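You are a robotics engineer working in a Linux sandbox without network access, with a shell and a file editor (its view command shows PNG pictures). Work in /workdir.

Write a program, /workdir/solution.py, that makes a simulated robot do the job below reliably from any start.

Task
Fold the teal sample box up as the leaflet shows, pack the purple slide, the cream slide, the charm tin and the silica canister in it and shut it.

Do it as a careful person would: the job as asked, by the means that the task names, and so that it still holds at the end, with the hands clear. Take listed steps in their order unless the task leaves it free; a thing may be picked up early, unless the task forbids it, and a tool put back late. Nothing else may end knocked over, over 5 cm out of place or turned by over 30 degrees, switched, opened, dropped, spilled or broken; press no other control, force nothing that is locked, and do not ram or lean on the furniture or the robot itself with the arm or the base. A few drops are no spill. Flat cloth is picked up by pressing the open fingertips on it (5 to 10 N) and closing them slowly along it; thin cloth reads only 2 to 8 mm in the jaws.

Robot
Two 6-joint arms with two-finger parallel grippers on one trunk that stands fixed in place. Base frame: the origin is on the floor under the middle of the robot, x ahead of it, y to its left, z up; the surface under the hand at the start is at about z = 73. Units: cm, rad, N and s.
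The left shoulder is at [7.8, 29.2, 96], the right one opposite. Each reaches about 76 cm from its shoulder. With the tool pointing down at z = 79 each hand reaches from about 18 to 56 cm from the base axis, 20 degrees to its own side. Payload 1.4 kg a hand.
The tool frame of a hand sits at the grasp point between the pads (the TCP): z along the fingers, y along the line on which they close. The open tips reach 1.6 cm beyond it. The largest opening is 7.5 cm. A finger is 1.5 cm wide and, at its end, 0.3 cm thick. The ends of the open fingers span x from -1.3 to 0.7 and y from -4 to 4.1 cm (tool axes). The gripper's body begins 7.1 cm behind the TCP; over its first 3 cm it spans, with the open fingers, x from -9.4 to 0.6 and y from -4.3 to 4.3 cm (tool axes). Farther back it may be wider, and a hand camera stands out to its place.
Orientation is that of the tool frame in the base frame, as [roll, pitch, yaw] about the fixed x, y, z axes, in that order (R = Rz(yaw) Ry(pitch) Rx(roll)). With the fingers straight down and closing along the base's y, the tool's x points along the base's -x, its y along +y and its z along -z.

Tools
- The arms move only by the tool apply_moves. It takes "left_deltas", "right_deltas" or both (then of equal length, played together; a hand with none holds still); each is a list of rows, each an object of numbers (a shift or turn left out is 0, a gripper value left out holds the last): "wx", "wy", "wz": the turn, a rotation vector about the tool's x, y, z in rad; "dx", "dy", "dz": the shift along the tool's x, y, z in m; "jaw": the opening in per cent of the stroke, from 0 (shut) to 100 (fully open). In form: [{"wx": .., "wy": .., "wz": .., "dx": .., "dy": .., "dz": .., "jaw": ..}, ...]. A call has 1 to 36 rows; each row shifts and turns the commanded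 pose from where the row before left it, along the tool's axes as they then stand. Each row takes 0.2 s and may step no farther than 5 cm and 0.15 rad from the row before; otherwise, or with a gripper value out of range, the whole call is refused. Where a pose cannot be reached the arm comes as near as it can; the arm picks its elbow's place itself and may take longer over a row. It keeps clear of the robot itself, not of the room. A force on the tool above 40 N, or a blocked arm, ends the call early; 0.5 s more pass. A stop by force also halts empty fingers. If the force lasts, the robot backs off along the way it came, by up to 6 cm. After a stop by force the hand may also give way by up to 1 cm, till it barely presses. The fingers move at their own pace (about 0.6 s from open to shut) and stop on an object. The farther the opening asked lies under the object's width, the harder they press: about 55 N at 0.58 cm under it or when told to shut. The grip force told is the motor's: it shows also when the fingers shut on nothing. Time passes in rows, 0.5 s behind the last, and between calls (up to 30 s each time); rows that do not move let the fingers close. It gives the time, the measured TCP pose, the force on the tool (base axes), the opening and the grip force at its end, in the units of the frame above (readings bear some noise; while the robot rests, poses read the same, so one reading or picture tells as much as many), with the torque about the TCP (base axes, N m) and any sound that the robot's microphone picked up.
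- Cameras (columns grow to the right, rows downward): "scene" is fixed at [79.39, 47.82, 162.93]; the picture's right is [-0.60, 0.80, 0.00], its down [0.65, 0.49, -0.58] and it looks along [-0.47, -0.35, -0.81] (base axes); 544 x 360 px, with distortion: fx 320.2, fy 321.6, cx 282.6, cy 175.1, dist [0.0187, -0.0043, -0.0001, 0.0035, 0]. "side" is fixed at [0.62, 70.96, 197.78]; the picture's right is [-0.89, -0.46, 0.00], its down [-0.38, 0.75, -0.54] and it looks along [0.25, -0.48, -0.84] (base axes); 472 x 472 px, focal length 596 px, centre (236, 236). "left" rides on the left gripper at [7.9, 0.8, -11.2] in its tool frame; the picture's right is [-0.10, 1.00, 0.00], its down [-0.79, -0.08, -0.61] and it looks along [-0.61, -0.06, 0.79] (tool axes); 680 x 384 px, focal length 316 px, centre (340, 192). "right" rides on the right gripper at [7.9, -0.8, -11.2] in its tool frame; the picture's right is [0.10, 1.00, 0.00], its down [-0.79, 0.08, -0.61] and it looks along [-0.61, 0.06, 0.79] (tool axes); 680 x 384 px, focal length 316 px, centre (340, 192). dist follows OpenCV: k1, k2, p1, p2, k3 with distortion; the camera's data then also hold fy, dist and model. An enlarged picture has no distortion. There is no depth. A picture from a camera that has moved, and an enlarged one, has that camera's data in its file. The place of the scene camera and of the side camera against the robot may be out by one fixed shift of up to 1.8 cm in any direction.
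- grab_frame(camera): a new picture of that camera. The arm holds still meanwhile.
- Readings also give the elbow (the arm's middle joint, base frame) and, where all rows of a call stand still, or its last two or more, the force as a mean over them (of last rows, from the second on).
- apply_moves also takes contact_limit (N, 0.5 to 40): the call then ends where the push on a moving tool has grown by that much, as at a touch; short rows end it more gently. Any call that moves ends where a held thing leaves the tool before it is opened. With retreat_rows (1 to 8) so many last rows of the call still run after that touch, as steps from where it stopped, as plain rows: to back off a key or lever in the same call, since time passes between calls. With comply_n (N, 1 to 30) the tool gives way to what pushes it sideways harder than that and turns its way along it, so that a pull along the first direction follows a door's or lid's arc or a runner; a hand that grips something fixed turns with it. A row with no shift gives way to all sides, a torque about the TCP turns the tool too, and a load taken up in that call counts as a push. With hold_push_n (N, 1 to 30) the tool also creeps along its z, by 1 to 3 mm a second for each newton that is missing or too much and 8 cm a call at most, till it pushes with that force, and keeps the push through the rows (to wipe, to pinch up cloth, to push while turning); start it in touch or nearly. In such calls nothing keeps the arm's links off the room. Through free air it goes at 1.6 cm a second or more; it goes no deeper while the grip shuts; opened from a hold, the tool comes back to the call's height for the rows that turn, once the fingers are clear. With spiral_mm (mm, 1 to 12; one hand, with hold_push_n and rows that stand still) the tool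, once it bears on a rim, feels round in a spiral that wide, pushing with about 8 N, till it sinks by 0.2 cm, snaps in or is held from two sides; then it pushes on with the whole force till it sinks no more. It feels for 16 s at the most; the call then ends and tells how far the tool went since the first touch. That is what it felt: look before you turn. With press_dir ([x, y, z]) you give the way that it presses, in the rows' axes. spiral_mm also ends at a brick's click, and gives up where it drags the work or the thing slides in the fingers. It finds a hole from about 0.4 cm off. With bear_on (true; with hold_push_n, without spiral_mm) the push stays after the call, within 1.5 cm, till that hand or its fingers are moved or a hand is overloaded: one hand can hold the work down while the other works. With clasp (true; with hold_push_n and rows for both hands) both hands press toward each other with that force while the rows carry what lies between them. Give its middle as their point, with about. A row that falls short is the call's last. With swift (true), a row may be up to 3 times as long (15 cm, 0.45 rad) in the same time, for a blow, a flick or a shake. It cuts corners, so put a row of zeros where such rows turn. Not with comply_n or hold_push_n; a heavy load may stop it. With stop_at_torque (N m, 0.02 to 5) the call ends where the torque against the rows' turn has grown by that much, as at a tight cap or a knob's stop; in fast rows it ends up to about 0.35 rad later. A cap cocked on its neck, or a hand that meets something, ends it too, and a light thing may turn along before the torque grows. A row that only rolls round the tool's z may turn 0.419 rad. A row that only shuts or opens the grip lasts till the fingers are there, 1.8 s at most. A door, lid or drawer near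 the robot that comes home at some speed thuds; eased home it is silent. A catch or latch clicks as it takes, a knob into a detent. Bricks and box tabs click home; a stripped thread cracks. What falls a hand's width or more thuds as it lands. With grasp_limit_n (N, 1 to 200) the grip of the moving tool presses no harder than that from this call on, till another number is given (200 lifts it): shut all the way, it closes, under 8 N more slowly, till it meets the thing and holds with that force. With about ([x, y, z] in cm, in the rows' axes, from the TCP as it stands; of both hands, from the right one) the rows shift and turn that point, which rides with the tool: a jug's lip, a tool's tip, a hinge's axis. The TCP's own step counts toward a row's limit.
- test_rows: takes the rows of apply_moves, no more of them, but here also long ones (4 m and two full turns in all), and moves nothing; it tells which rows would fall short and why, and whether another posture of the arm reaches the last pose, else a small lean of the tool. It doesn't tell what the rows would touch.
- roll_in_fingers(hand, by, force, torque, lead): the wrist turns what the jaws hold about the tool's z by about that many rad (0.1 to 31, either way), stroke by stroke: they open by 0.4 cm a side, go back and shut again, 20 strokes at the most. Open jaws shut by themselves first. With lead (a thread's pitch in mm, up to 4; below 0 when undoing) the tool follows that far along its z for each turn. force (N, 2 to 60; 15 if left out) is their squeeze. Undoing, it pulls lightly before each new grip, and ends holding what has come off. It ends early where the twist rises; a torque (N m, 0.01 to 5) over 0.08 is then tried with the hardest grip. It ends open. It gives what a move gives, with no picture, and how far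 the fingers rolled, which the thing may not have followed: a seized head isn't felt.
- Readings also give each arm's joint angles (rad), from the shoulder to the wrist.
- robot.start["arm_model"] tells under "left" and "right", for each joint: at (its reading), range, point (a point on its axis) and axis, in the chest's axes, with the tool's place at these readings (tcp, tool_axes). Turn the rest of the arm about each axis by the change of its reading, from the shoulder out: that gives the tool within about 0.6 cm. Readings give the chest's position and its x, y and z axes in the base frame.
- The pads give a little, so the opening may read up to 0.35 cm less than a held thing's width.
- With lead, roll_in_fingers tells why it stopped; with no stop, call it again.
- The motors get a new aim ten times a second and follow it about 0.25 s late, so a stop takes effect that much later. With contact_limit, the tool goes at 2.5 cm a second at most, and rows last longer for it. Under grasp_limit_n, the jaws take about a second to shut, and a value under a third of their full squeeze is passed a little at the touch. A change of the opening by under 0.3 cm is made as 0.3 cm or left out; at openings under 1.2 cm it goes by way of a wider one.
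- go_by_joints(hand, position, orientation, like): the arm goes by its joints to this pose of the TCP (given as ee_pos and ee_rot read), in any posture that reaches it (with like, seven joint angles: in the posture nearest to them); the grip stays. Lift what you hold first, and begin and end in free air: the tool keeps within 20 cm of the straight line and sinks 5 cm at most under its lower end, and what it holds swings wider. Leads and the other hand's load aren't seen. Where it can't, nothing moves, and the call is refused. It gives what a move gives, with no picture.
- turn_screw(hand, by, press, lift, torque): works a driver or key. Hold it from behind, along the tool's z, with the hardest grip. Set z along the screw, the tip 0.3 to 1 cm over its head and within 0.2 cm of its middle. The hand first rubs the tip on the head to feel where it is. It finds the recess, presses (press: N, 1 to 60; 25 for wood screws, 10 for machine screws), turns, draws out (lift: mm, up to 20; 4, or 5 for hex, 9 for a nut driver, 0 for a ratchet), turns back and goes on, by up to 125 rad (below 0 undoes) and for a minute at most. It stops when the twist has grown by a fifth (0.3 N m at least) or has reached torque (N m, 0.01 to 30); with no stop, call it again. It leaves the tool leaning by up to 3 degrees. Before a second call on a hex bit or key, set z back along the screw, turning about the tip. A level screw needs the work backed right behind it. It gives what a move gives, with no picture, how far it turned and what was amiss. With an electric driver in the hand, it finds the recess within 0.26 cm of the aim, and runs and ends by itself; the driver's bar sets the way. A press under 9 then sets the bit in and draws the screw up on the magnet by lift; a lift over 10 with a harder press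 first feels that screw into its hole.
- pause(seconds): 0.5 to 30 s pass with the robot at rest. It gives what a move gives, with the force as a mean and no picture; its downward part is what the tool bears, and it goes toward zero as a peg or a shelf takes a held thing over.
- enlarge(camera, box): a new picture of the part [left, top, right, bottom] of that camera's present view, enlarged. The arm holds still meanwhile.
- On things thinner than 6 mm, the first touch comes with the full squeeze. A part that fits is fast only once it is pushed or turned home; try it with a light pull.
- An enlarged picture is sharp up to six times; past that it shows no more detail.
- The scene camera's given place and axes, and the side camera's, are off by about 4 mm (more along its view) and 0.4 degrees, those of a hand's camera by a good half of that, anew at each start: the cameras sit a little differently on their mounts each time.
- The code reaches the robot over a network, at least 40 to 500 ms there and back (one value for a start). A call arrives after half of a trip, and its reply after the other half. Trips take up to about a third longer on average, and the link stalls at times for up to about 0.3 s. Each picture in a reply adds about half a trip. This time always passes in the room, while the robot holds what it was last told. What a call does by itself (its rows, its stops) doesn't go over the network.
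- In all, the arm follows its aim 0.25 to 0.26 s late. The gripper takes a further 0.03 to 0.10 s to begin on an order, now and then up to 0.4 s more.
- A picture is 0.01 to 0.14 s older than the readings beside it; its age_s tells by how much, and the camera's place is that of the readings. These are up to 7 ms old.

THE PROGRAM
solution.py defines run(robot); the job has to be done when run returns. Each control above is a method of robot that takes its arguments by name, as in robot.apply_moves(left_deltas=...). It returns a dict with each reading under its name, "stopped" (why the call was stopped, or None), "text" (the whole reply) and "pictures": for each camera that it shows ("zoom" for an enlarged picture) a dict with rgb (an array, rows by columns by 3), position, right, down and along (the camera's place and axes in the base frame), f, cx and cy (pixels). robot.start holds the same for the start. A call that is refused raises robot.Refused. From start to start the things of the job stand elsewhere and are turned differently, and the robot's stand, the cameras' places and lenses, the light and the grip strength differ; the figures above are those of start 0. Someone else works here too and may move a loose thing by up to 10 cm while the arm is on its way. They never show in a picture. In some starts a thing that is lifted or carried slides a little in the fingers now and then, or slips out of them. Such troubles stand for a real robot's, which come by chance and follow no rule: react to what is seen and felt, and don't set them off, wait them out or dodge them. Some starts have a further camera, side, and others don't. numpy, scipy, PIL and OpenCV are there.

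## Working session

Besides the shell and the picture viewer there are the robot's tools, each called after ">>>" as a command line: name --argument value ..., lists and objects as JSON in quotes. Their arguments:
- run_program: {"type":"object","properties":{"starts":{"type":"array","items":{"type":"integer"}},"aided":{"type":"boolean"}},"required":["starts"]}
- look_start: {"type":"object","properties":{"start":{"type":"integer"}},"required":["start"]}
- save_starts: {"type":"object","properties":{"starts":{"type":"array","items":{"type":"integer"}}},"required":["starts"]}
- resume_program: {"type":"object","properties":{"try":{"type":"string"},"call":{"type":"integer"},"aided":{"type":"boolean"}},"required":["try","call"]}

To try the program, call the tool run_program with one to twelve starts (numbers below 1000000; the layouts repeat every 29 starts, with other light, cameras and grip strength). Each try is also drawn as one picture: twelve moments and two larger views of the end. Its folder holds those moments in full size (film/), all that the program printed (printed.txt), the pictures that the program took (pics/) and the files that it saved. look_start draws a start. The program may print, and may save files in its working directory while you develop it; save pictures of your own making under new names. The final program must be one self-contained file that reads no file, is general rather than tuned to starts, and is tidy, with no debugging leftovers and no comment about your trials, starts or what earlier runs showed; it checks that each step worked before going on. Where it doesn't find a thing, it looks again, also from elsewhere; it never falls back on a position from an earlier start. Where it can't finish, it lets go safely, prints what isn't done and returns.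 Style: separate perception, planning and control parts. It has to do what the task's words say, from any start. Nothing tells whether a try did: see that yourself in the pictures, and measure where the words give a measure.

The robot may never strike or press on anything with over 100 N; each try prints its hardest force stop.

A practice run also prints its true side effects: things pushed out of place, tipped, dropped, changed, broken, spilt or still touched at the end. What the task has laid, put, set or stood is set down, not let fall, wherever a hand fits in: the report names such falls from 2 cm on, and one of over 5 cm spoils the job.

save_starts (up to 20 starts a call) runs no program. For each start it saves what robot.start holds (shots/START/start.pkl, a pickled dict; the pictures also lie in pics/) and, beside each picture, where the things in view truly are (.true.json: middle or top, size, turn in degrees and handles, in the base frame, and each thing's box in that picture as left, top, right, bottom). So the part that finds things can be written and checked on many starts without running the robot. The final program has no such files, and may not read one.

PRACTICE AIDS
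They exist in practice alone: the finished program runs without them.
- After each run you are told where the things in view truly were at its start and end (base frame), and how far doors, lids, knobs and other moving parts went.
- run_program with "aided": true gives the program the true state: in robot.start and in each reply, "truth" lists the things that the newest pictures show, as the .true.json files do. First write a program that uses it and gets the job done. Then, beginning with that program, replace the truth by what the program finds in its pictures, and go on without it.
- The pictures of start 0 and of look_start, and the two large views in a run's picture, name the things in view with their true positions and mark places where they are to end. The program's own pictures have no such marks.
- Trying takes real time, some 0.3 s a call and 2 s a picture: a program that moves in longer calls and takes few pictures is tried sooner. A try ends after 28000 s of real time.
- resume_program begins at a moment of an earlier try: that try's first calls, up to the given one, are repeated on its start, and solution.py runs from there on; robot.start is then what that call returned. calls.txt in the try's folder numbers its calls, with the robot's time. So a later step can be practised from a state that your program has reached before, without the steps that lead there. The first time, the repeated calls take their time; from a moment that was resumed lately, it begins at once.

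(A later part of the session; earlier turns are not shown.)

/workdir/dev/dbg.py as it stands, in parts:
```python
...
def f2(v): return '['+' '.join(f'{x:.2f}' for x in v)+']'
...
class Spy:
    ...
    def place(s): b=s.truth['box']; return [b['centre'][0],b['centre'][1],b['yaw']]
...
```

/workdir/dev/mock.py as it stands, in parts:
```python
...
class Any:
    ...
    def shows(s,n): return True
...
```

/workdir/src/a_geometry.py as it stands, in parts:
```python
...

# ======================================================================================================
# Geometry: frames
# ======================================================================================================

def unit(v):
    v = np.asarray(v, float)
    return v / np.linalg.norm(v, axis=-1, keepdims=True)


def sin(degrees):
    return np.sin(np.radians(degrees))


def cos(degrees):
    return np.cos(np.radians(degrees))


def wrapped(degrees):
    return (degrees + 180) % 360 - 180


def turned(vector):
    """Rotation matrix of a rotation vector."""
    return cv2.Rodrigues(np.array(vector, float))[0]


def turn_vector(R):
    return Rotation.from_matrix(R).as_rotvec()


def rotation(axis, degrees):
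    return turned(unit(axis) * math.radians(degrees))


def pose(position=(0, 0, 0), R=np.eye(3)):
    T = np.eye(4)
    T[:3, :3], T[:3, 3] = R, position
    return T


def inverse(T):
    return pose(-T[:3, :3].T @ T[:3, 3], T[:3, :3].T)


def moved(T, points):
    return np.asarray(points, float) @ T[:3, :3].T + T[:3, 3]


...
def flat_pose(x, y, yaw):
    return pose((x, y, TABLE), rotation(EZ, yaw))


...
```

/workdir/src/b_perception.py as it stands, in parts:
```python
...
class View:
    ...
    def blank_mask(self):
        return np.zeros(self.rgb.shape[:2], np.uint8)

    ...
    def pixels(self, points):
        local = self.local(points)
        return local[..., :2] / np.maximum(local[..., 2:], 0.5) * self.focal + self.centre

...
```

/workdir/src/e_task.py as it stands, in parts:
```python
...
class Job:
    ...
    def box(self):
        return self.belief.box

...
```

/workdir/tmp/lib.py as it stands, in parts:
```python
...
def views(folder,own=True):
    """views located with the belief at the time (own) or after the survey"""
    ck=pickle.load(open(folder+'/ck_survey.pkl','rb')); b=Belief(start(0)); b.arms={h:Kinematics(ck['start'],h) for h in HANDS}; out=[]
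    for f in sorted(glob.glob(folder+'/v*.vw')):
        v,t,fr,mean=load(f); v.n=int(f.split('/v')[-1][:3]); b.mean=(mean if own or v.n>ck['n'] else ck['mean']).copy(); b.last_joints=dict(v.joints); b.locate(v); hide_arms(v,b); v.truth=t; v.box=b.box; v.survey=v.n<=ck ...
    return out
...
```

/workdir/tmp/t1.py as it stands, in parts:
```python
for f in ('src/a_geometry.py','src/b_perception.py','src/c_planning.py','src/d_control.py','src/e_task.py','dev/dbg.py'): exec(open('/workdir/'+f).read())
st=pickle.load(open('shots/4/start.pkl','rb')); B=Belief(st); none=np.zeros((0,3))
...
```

View /workdir/tmp/s1.png

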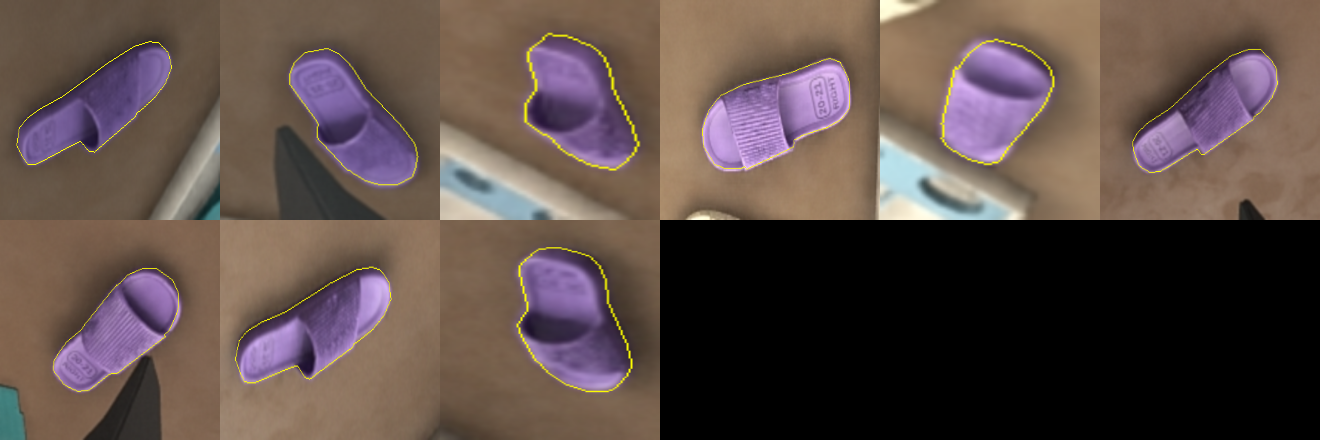

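```bash
cd /workdir
for r in 039 040 043 051 053 056 073 077; do echo "## $r"; awk '/^def run\(robot\)/{p=1} p' runs/${r}_start4/solution.py | cut -c1-330; done; grep -l "30" /dev/null; grep -n "151\|s.=8[789]" runs/0{36,37,41,42,44,48,49,50}_start4/printed.txt | cut -c1-120 | head -5
```

```text
## 039
def run(robot):
    j=devjob(robot,'/workdir/runs/029_start4/ck_sides.pkl')
    for n in('side+','side-'):
        place=j.box.place
        st,ho=j.choose_held(sweeping_strokes(j.box,n,(-4,0,4),140,depth=1.2),SPOTS); print(desc(st,j.box),'|',desc(ho,j.box))
        hs=j.begin(ho,place); j.arms.follow(ho.hand,hs)
        aims=j.begin(st,place); h=st.hand
        j.arms.follow(h,[replace(a,feel=False) for a in aims[:13]]); j.say('135',h); a=aims[12]; way=unit(unit(a.push)*.4+a.pose[:3,2]*.6-EZ*.3); print(way)
        try:
            for f in (8,14,20,25,30):
                j.arms.follow(h,[replace(a,push=way*f,feel=False,wait=3)]); j.say(f'f{f} g{gap(j.arms.commands[h],j.arms.poses[h])[0]:.1f} {gap(j.arms.commands[h],j.arms.poses[h])[1]:.2f}',h)
        except Stopped as e: print(e)
        j.arms.follow(h,[replace(x,pace=.5,feel=False) for x in aims[13:]]); j.park(h); j.arms.follow(ho.hand,hs[-2::-1]); j.sync()
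    j.ck('sides')
## 040
def run(robot):
    j=devjob(robot,'/workdir/runs/039_start4/ck_sides.pkl')
    j.belief.expect({'front ear+':-16,'front ear-':-6,'back ear-':-6},0.5)
    for n in('front ear+','front ear-','back ear+','back ear-'):
        t=time.time()
        st,ho=j.make_held(ear_strokes(j.box,n,152),SPOTS); j.look(ho.hand); j.sync()
    j.ck('ears')
    st=j.make(lifting_strokes(j.box,'inner',(-2,0,2))); j.look(st.hand); j.sync(); j.ck('inner')
    st,ho=j.make_held(sweeping_strokes(j.box,'front',(-1,0,1),92,'inner',4.2,(55,50,45)),SP2)
    j.sync(); j.ck('front')
## 043
def run(robot):
    j=devjob(robot,'/workdir/runs/040_start4/ck_inner.pkl')
    N=(*FRONT,'side+','side-','front ear+','front ear-')
    for n in('side+',):
        j.make_held(righting_strokes(j.box,n),SPOTS); j.sync()
    st,ho=j.make_held(sweeping_strokes(j.box,'front',(-1,0,1),92,'inner',4.2,(55,50,45)),SP2)
    j.sync(); j.ck('front')
    place=j.box.place
    st,ho=j.choose_held(rolling_strokes(j.box,(-1,0,1)),SP2); print(desc(st,j.box),'|',desc(ho,j.box))
    j.arms.follow(ho.hand,j.begin(ho,place))
    steps(j,st,j.begin(st,place),N)
    j.look(st.hand); j.sync()
## 051
def run(robot):
    j=devjob(robot,'/workdir/runs/044_start4/ck_right.pkl')
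    place=j.box.place
    st,ho=j.choose_held(rolling_strokes(j.box,(-1,0,1)),SP2)
    hs=j.begin(ho,place); j.arms.follow(ho.hand,hs)
    aims=j.begin(st,place); h=st.hand
    j.arms.follow(h,aims[:17]); a=aims[17]
    known=set(j.arms.reading)
    def rep(tag):
        t=j.spy.angles(); r=j.arms.reading
        print(tag,[round(t[n],1) for n in FRONT],round(sum(t[n] for n in FRONT),1),'w',r[h+'_gripper_width'],'G',r[h+'_grasp_force'],{k:r[k] for k in set(r)-known})
    tk=Arms.take
    def take(s,r): tk(s,r); rep('  '+str(j.spy.n))
    Arms.take=take
    for w in(2.8,2.3,1.9,1.6,1.3,1.0,0):
        j.arms.follow(h,[replace(a,opening=w,grip=200,wait=3)])
    print([l[:60] for l in j.arms.reading['text'].split('\n') if not l.startswith(('left','right','chest'))])
    j.arms.follow(h,[replace(a,opening=3,grip=200,wait=3)])
    j.ck('rolled')
## 053
def run(robot):
    j=devjob(robot,'/workdir/runs/051_start4/ck_rolled.pkl'); box=j.box; h='left'; j.arms.commands['right']=j.arms.poses['right']
    R=tool_axes(-EZ,box.direction(EX))
    def A(y,z,o,f=0,R=R,x=0,**k): return Aim(tool_pose(box.point(x,y,z),R,TIP),o,box,-f*EZ,TIP,**k)
    def rep(tag):
        t=j.spy.angles(); r=j.arms.reading
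        print(tag,[round(t[n],1) for n in FRONT],round(sum(t[n] for n in FRONT),1),'w',r[h+'_gripper_width'],'G',r[h+'_grasp_force'],f1(moved(inverse(box.place)@j.arms.tool(h),TIP)),f1(r[h+'_ft_force']),round(gap(j.arms.commands[h],j.arms.poses[h])[1],2),r.get('heard'))
    g=18
    j.arms.follow(h,[A(-7.3,2.5,2.5,wait=2)]); rep('up')
    j.arms.follow(h,[A(-7.3,2.5,0,wait=8,grip=g)]); rep('pinch')
    for f in(8,12,16,20,24,28):
        j.arms.follow(h,[A(-7.3,2.3,0,f,wait=2,grip=g,pace=.6)]); rep(f'wipe{f}')
    j.arms.follow(h,[A(-7.3,2,0,0,wait=2,grip=g),A(-7.3,2,2.5,0,wait=3),A(-7.3,8,2.5)]); rep('open')
    R2=tool_axes(-EZ,box.direction(-EY))
    j.arms.follow(h,[A(-7.0,7,2,R=R2)])
    for f in(8,15):
        j.arms.follow(h,[A(-7.0,6.2,2,f,R=R2,wait=2)]); rep(f'press{f}')
    j.arms.follow(h,[A(-7.0,9,2,R=R2)]); rep('off'); j.park(h); j.park('right'); j.sync(); j.ck('locked')
## 056
def run(robot):
    j=devjob(robot,'/workdir/runs/023_start4/ck_cal.pkl')
    for h in HANDS: j.park(h)
    j.sync()
    def drag(h,spot,by,press,turn=0,lean=0):
        box=j.box; R=tool_axes(-EZ+EX*lean,-EX); tip=np.array([lowest_corner(R),0,FINGER_TIP]); p=box.point(*spot,CARD)
        A=lambda d,up,f,t=0,**k: Aim(tool_pose(p+d+up*EZ,rotation(EZ,t)@R,tip),7,box,f,tip,**k); z=np.zeros(3); by=np.array([*by,0.])
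        j.arms.travel(h,A(z,6,z)); j.arms.follow(h,[A(z,.5,z,pace=2),A(z,0,-press*EZ,wait=1)]); j.sync(); j.say('down',h)
        fr=0.5*press*by/max(1e-6,np.linalg.norm(by))
        j.arms.follow(h,[A(z,0,-press*EZ+fr),A(by,0,-press*EZ+fr,turn,wait=1)]); j.sync(); j.say('moved',h)
        j.arms.follow(h,[A(by,0,-press*EZ,turn),A(by,0,z,turn),A(by,6,z,turn,pace=2)]); j.sync()
    drag('right',(0,0),(4,0),12)
    drag('right',(0,0),(-4,-3),8)
    drag('right',(0,0),(0,0),12,20)
    drag('right',(0,30),(5,0),8,0)
## 073
def run(robot):
    j=devjob(robot,'/workdir/runs/058_start4/ck_wing-.pkl'); j.sync()
    for n in('back ear+','back ear-'): held(j,ear_strokes(j.box,n,170),rim_holding_strokes)
    j.make(lifting_strokes(j.box,'flap',(-3,0,3))); j.sync()
    held(j,sweeping_strokes(j.box,'flap',(-3,0,3),92,depth=1.4),FL); j.ck('flap')
    held(j,hoisting_strokes(j.box),FL); j.ck('hoisted')
    held(j,shutting_strokes(j.box,102),FL); j.ck('up')
## 077
def run(robot):
    j=devjob(robot,'/workdir/runs/075_start4/ck_up.pkl'); j.sync()
    place=j.box.place; st,ho=j.choose_held(shutting_strokes(j.box),rim_holding_strokes); print(desc(st,j.box),'|',desc(ho,j.box))
    pin=j.begin(ho,place); j.arms.follow(ho.hand,pin); aims=j.begin(st,place)
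    j.arms.follow(st.hand,aims[:6])
    for i,a in enumerate(aims[6:]): j.arms.follow(st.hand,[a]); show(j,i,a)
    j.arms.follow(ho.hand,pin[-2::-1]); show(j,'free'); j.sync()
    R=aims[-1].pose[:3,:3]; along=moved(inverse(j.box.place)@aims[-1].pose,TIP)[0]
    j.look(ho.hand); j.sync(); j.ck('half')
    if j.box.angles['lid']<40: return
    tk=ranked(j.belief,tucking_strokes(j.box,ho.hand),j.obstacles)[0]; print(desc(tk,j.box))
    j.arms.follow(tk.hand,tk.aims[:2])
    for i,a in enumerate(tk.aims[2:-1]):
        b=on_lid(j.box,R,along,88,a.box.angles['lid'],0.5*np.linalg.norm(a.push)); b.push=b.push-a.push*(1,1,0)*0.5
        j.arms.pass_through({tk.hand:[a],st.hand:[b]}); show(j,i,a)
    j.arms.follow(tk.hand,tk.aims[-1:]); show(j,'away'); j.ck('tucked')
    for l,p in((84,2),(90,3),(92,6),(90,0),(80,-1.8),(60,-1.8)):
        a=on_lid(j.box,R,along,89,l,p,wait=1); j.arms.follow(st.hand,[a]); show(j,p,a)
    j.park('left'); j.park('right'); j.spy.pause(seconds=20); j.sync(); j.ck('shut')
runs/042_start4/printed.txt:1: 231 [41.0 5.9 -178.0] top=8 inner=-2 s+=89 s-=86 fe+=80 fe-=78 be+=80 be-=76
runs/044_start4/printed.txt:1: 257 [41.1 6.0 -178.0] front=44? top=11? inner=1? s+=89 s-=80 fe+=85 fe-=78 be+=80 be-=76
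runs/044_start4/printed.txt:2: 268 [41.1 6.0 -178.0] front=43 top=11 inner=1? s+=88 s-=86 fe+=85 fe-=82 be+=80 be-=76
```

```bash
cd /workdir && grep -h "^SPOTS\|^SP2\|^FL=" runs/0{40,43,73,75}_start4/solution.py | sort -u; cat runs/039_start4/printed.txt | cut -c1-150; cat runs/040_start4/printed.txt | cut -c1-150; grep -h "lifting_strokes(j.box" runs/0{29,58,68}_start4/solution.py | cut -c1-200; cat runs/053_start4/printed.txt | cut -c1-130
```

```text
FL=lambda box,h: holding_strokes(box,h,[(x,y) for x in(-4,0,4) for y in(-3,0)],14)
FL=lambda box,h: holding_strokes(box,h,[(x,y) for x in(-4,0,4) for y in(-4,-2,0)],12)
SP2=[(x,y) for x in(-4,0,4) for y in(5,11,17)]
SPOTS=[(x,y) for x in(-4,0,4) for y in(-11,-5,5,11,17)]
SPOTS=[(x,y) for x in(-4,0,4) for y in(-17,-11,-5,5,11,17)]
left m=0.00 p=[8.5 -1.2 7.5] z=[-0.34 -0.00 -0.94] x=[0.00 -1.00 0.00] | right m=0.00 p=[4.0 16.8 2.2] z=[-0.02 -0.50 -0.87] x=[-0.03 -0.87 0.50]
135 [0.3 -1.1 6.0] [7.4 -1.1 3.4] w 7.5 F [ 3. -1.  2.] [41.0 5.7 -178.0] s+=136 s-=79 fe+=-1 be+=-1
[ 0.37  0.01 -0.93]
f8 g1.3 0.01 [0.2 -1.1 5.9] [7.3 -1.1 3.3] w 7.5 F [3. 0. 7.] [41.0 5.7 -178.0] s+=138 s-=79 fe+=-4 be+=-4
f14 g1.9 0.02 [0.1 -1.1 5.6] [7.1 -1.1 3.0] w 7.5 F [ 4. -0. 12.] [41.0 5.7 -178.0] s+=141 s-=79 fe+=-10 be+=-10
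f20 g2.5 0.03 [-0.1 -1.1 5.4] [6.9 -1.1 2.7] w 7.5 F [ 6.  0. 16.] [41.0 5.7 -178.0] s+=145 s-=79 fe+=-18 be+=-18
f25 g3.0 0.03 [-0.2 -1.2 5.2] [6.8 -1.2 2.5] w 7.49 F [ 7.  1. 19.] [41.0 5.7 -178.0] s+=148 s-=79 fe+=-25 be+=-26
f30 g3.5 0.04 [-0.3 -1.2 5.0] [6.6 -1.2 2.3] w 7.49 F [ 9. -0. 23.] [41.1 5.7 -178.0] s+=151 s-=79 fe+=-34 be+=-34
 115 [41.1 5.7 -178.0] s+=88 s-=79 fe+=-16? be+=-17
left m=-0.25 p=[-8.1 -3.3 7.0] z=[0.17 0.26 -0.95] x=[-0.04 0.97 0.25] | right m=0.00 p=[0.3 10.3 2.1] z=[0.12 -0.23 -0.97] x=[0.45 -0.85 0.26]
135 [-0.1 -3.3 4.6] [-7.5 -3.3 3.4] w 7.5 F [-3.  0.  1.] [41.1 5.7 -178.0] s+=88 s-=133 fe+=-16? be+=-17
[-0.28 -0.14 -0.95]
f8 g4.7 0.17 [0.3 -3.3 4.3] [-7.1 -3.3 3.1] w 7.5 F [-2. -0.  6.] [41.1 5.7 -178.0] s+=88 s-=137 fe+=-16? fe-=-3 be+=-17 be-=-4
f14 g7.8 0.28 [0.6 -3.3 4.0] [-6.8 -3.3 2.7] w 7.5 F [-6.  1. 10.] [41.1 5.7 -178.0] s+=88 s-=142 fe+=-16? fe-=-11 be+=-17 be-=-11
f20 g8.1 0.29 [0.7 -3.3 3.9] [-6.7 -3.3 2.5] w 7.5 F [-5. -0. 10.] [41.1 5.7 -178.0] s+=88 s-=144 fe+=-16? fe-=-15 be+=-17 be-=-15
f25 g8.1 0.29 [0.7 -3.3 3.8] [-6.6 -3.3 2.5] w 7.5 F [-5. -1. 10.] [41.1 5.7 -178.0] s+=88 s-=144 fe+=-16? fe-=-16 be+=-17 be-=-17
f30 g8.0 0.29 [0.8 -3.3 3.8] [-6.6 -3.3 2.5] w 7.5 F [-5. -0.  9.] [41.1 5.7 -178.0] s+=88 s-=144 fe+=-16? fe-=-17 be+=-17 be-=-18
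 133 [41.1 5.7 -178.0] s+=88 s-=86 fe+=-16? fe-=-6? be+=-17 be-=-6
CK sides call 133
 151 [41.1 5.7 -178.0] s+=79 s-=85 fe+=80 fe-=-6? be+=-17 be-=-6
   look 160 left 0.26
 171 [41.1 5.8 -178.0] s+=79 s-=84 fe+=80 fe-=78 be+=-17 be-=-6
   look 178 right 0.5
 190 [41.1 5.7 -178.0] s+=77 s-=84 fe+=80 fe-=78 be+=80 be-=-6
 209 [41.1 5.8 -178.0] s+=77 s-=86 fe+=80 fe-=78 be+=80 be-=76
CK ears call 209
 220 [41.0 6.0 -178.0] top=8 inner=-2 s+=77 s-=86 fe+=80 fe-=78 be+=80 be-=76
CK inner call 220
 235 [41.0 6.0 -178.0] top=8 inner=-2? s+=77 s-=86 fe+=80 fe-=78 be+=80 be-=76
CK front call 235
    st=j.make(lifting_strokes(j.box,n,(-5,0,5))); j.park(st.hand); j.sync()
    st=j.make(lifting_strokes(j.box,n,(0,))); j.sync()
        place=j.box.place; st=j.choose(lifting_strokes(j.box,n,(-1,0,1))); print(desc(st,j.box))
up [89.8, 69.6, 108.9] 268.3 w 2.54 G 0.0 [0.1 -7.2 2.6] [-1.7 0.2 0.3] 0.01 None
pinch [90.0, 70.3, 109.8] 270.1 w 0.9 G 20.6 [0.0 -7.2 2.6] [-0.7 -0.3 0.4] 0.0 None
wipe8 [90.0, 70.3, 109.8] 270.1 w 0.9 G 20.9 [0.0 -7.3 2.4] [-0.2 0.2 9.9] 0.03 None
wipe12 [90.0, 70.4, 109.6] 270.0 w 0.9 G 20.8 [0.0 -7.3 2.4] [1.3 -2.0 13.1] 0.04 None
wipe16 [90.0, 70.6, 109.4] 270.0 w 0.9 G 20.9 [0.1 -7.3 2.3] [-1.5 -0.4 15.9] 0.06 None
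wipe20 [89.9, 71.7, 108.5] 270.1 w 0.9 G 20.6 [0.1 -7.3 2.2] [-1.4 0.0 20.2] 0.07 None
wipe24 [89.7, 79.1, 101.3] 270.1 w 0.9 G 20.9 [0.1 -7.3 2.1] [1.5 -0.8 22.5] 0.08 None
   call 296 None ['heard: click, click']
wipe28 [89.8, 80.5, 99.9] 270.2 w 0.9 G 21.7 [0.2 -7.3 1.9] [0.1 -1.4 27.5] 0.1 click, click
open [89.6, 80.1, 99.1] 268.8 w 2.5 G 0.1 [0.2 -7.3 7.6] [-3.4 2.2 -1.1] 0.01 None
press8 [89.6, 80.1, 99.1] 268.8 w 2.0 G 0.2 [0.2 -6.9 6.3] [0.5 -1.0 9.9] 0.05 None
press15 [89.6, 83.5, 95.7] 268.8 w 2.0 G 0.3 [0.3 -6.9 6.2] [-1.1 0.9 16.1] 0.09 None
off [89.6, 83.5, 95.7] 268.8 w 2.0 G 0.0 [0.2 -7.0 8.6] [3.2 -3.3 -0.5] 0.0 None
 306 [41.1 5.6 -178.0] front=90 top=84 inner=96 s+=90 s-=90? fe+=90? fe-=90? be+=79 be-=75?
CK locked call 306
```

```bash
cd /workdir && python3 - <<'E'
g=open('src/a_geometry.py').read()
g=g.replace('''# ======================================================================================================
# Geometry: the arms
''','''# ======================================================================================================
# Geometry: the samples, each made of convex parts. A slide's toe points along its y.
# ======================================================================================================

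def sole(*stations):
    """A piece of a slide's sole, from its (y, left edge, right edge) at some stations."""
    return np.array([(x, y, z) for y, *edges in stations for x in edges for z in (0.2, 1.5)])


def disc(radius, z):
    return np.array([(radius * cos(angle), radius * sin(angle), z) for angle in range(0, 360, 20)])


SLIDE = [sole((-6.7, -0.4, 0.4), (-6.3, -1.35, 1.3), (-5.5, -1.8, 1.8), (-4.2, -1.95, 1.9), (-2, -1.85, 1.95)),
         sole((-2, -1.85, 1.95), (0, -2.0, 2.15), (2, -2.35, 2.55)),
         sole((2, -2.35, 2.55), (4.2, -2.3, 2.5), (5.5, -1.9, 2.0), (6.3, -1.3, 1.2), (6.7, -0.2, 0.2)),
         np.array([(half * cos(angle), y, 1.5 + rise * sin(angle))
                   for y, half, rise in ((-1.15, 2.2, 2.8), (3.7, 2.5, 1.1)) for angle in range(0, 181, 30)])]
TIN, CANISTER = ([np.vstack([disc(radius, 0), disc(radius, height)])] for radius, height in ((1.75, 2.2), (1.2, 3.0)))


@dataclass
class Sample:
    name: str
    parts: list
    place: np.ndarray = None  # x, y, yaw

    @property
    def is_slide(self):
        return self.parts is SLIDE

    def at(self, place):
        return replace(self, place=np.array(place, float))

    def cloud(self):
        points = np.vstack(self.parts)
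        return moved(flat_pose(*self.place), np.vstack([points, points * (0.5, 0.8, 1)]))


SAMPLES = [Sample("purple slide", SLIDE), Sample("cream slide", SLIDE),
           Sample("charm tin", TIN), Sample("silica canister", CANISTER)]


# ======================================================================================================
# Geometry: the arms
''')
open('src/a_geometry.py','w').write(g)
E
cat > tmp/p4.py <<'E'
exec(open('/workdir/tmp/lib.py').read())
for s in (11,18,24):
    T=true_things(s); b=T['teal sample box']; S={}
    for v in views(f'/workdir/runs/083_start{s}'):
        fix=v.box.place@inverse(flat_pose(*b['centre'][:2],b['yaw']))
        L=np.log(cv2.GaussianBlur(v.rgb.astype(np.float32),(0,0),.7)+4); c,d,l=L[...,0]-L[...,1],L[...,2]-L[...,1],L[...,1]
        br=(c>.08)&(c<.45)&(d<-.06)&(d>-.5)&(v.hidden==0); c0,d0,l0=(np.median(x[br]) for x in(c,d,l))
        for it in SAMPLES:
            t=T[it.name]; P=fix@flat_pose(*t['centre'][:2],t['yaw']); M=v.blank_mask()
            if not v.shows(P[:3,3],30): continue
            parts=it.parts if it.name!='charm tin' else [disc(1.6,2.2)]
            for q in parts: cv2.fillConvexPoly(M,cv2.convexHull(v.pixels(moved(P,q)).astype(np.int32)),1)
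            ring=(cv2.dilate(M,np.ones((41,41)))>cv2.dilate(M,np.ones((21,21))))&br
            M=(cv2.erode(M,np.ones((5,5)))>0)&(v.hidden==0)
            if M.sum()>30 and ring.sum()>50:
                S.setdefault(it.name,[]).append([np.percentile(x[M]-x0,[15,50,85]) for x,x0 in((c,c0),(d,d0),(l,np.median(l[ring])))])
        S.setdefault('table',[]).append([np.percentile(x[br]-x0,[3,50,97]) for x,x0 in((c,c0),(d,d0),(l,l0))])
    for n,x in S.items(): print(s,n[:6],len(x),*[f2(y) for y in np.median(x,0)],'| medians range',*[f2([np.array(x)[:,i,1].min(),np.array(x)[:,i,1].max()]) for i in range(3)])
E
python3 -W ignore tmp/p4.py
```

```text
11 purple 5 [0.02 0.05 0.07] [0.61 0.68 0.71] [-0.27 -0.06 0.14] | medians range [0.04 0.06] [0.65 0.68] [-0.13 -0.00]
11 cream  8 [-0.14 -0.12 -0.11] [0.04 0.05 0.06] [0.40 0.62 0.71] | medians range [-0.13 -0.12] [0.04 0.06] [0.49 0.71]
11 table 16 [-0.03 0.00 0.02] [-0.03 0.00 0.04] [-0.32 0.00 0.16] | medians range [0.00 0.00] [0.00 0.00] [-0.00 0.00]
11 charm  8 [0.10 0.20 0.23] [0.28 0.32 0.33] [0.45 0.48 0.61] | medians range [0.12 0.30] [0.28 0.33] [0.28 0.55]
11 silica 9 [-0.17 -0.15 -0.13] [0.15 0.16 0.18] [0.12 0.30 0.88] | medians range [-0.16 -0.14] [0.16 0.17] [0.25 0.93]
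18 purple 4 [0.01 0.03 0.06] [0.57 0.61 0.66] [-0.25 0.10 0.24] | medians range [0.03 0.04] [0.59 0.63] [-0.01 0.16]
18 cream  7 [-0.19 -0.15 -0.10] [0.03 0.07 0.13] [0.15 0.52 0.61] | medians range [-0.16 -0.12] [0.06 0.08] [0.48 0.58]
18 table 16 [-0.06 0.00 0.03] [-0.04 0.00 0.06] [-0.40 0.00 0.17] | medians range [0.00 0.00] [0.00 0.00] [-0.00 0.00]
18 silica 6 [-0.20 -0.18 -0.11] [0.14 0.21 0.25] [0.01 0.58 0.63] | medians range [-0.21 -0.14] [0.19 0.24] [0.43 0.65]
18 charm  5 [-0.07 0.02 0.06] [0.25 0.29 0.30] [0.58 0.61 0.69] | medians range [-0.12 0.04] [0.26 0.31] [0.58 0.73]
24 purple 6 [0.00 0.04 0.07] [0.57 0.62 0.67] [-0.53 -0.07 0.22] | medians range [0.03 0.05] [0.60 0.65] [-0.26 0.11]
24 cream  8 [-0.13 -0.11 -0.08] [-0.01 0.02 0.05] [0.08 0.51 0.63] | medians range [-0.12 -0.09] [0.00 0.04] [0.13 0.74]
24 table 16 [-0.10 0.00 0.03] [-0.05 0.00 0.09] [-0.55 0.00 0.24] | medians range [0.00 0.00] [0.00 0.00] [0.00 0.00]
24 silica 4 [-0.17 -0.16 -0.14] [0.14 0.16 0.17] [0.32 0.80 0.92] | medians range [-0.17 -0.16] [0.15 0.17] [0.67 0.92]
24 charm  4 [0.10 0.25 0.28] [0.26 0.31 0.32] [0.43 0.47 0.62] | medians range [-0.05 0.28] [0.27 0.32] [0.45 0.83]
```

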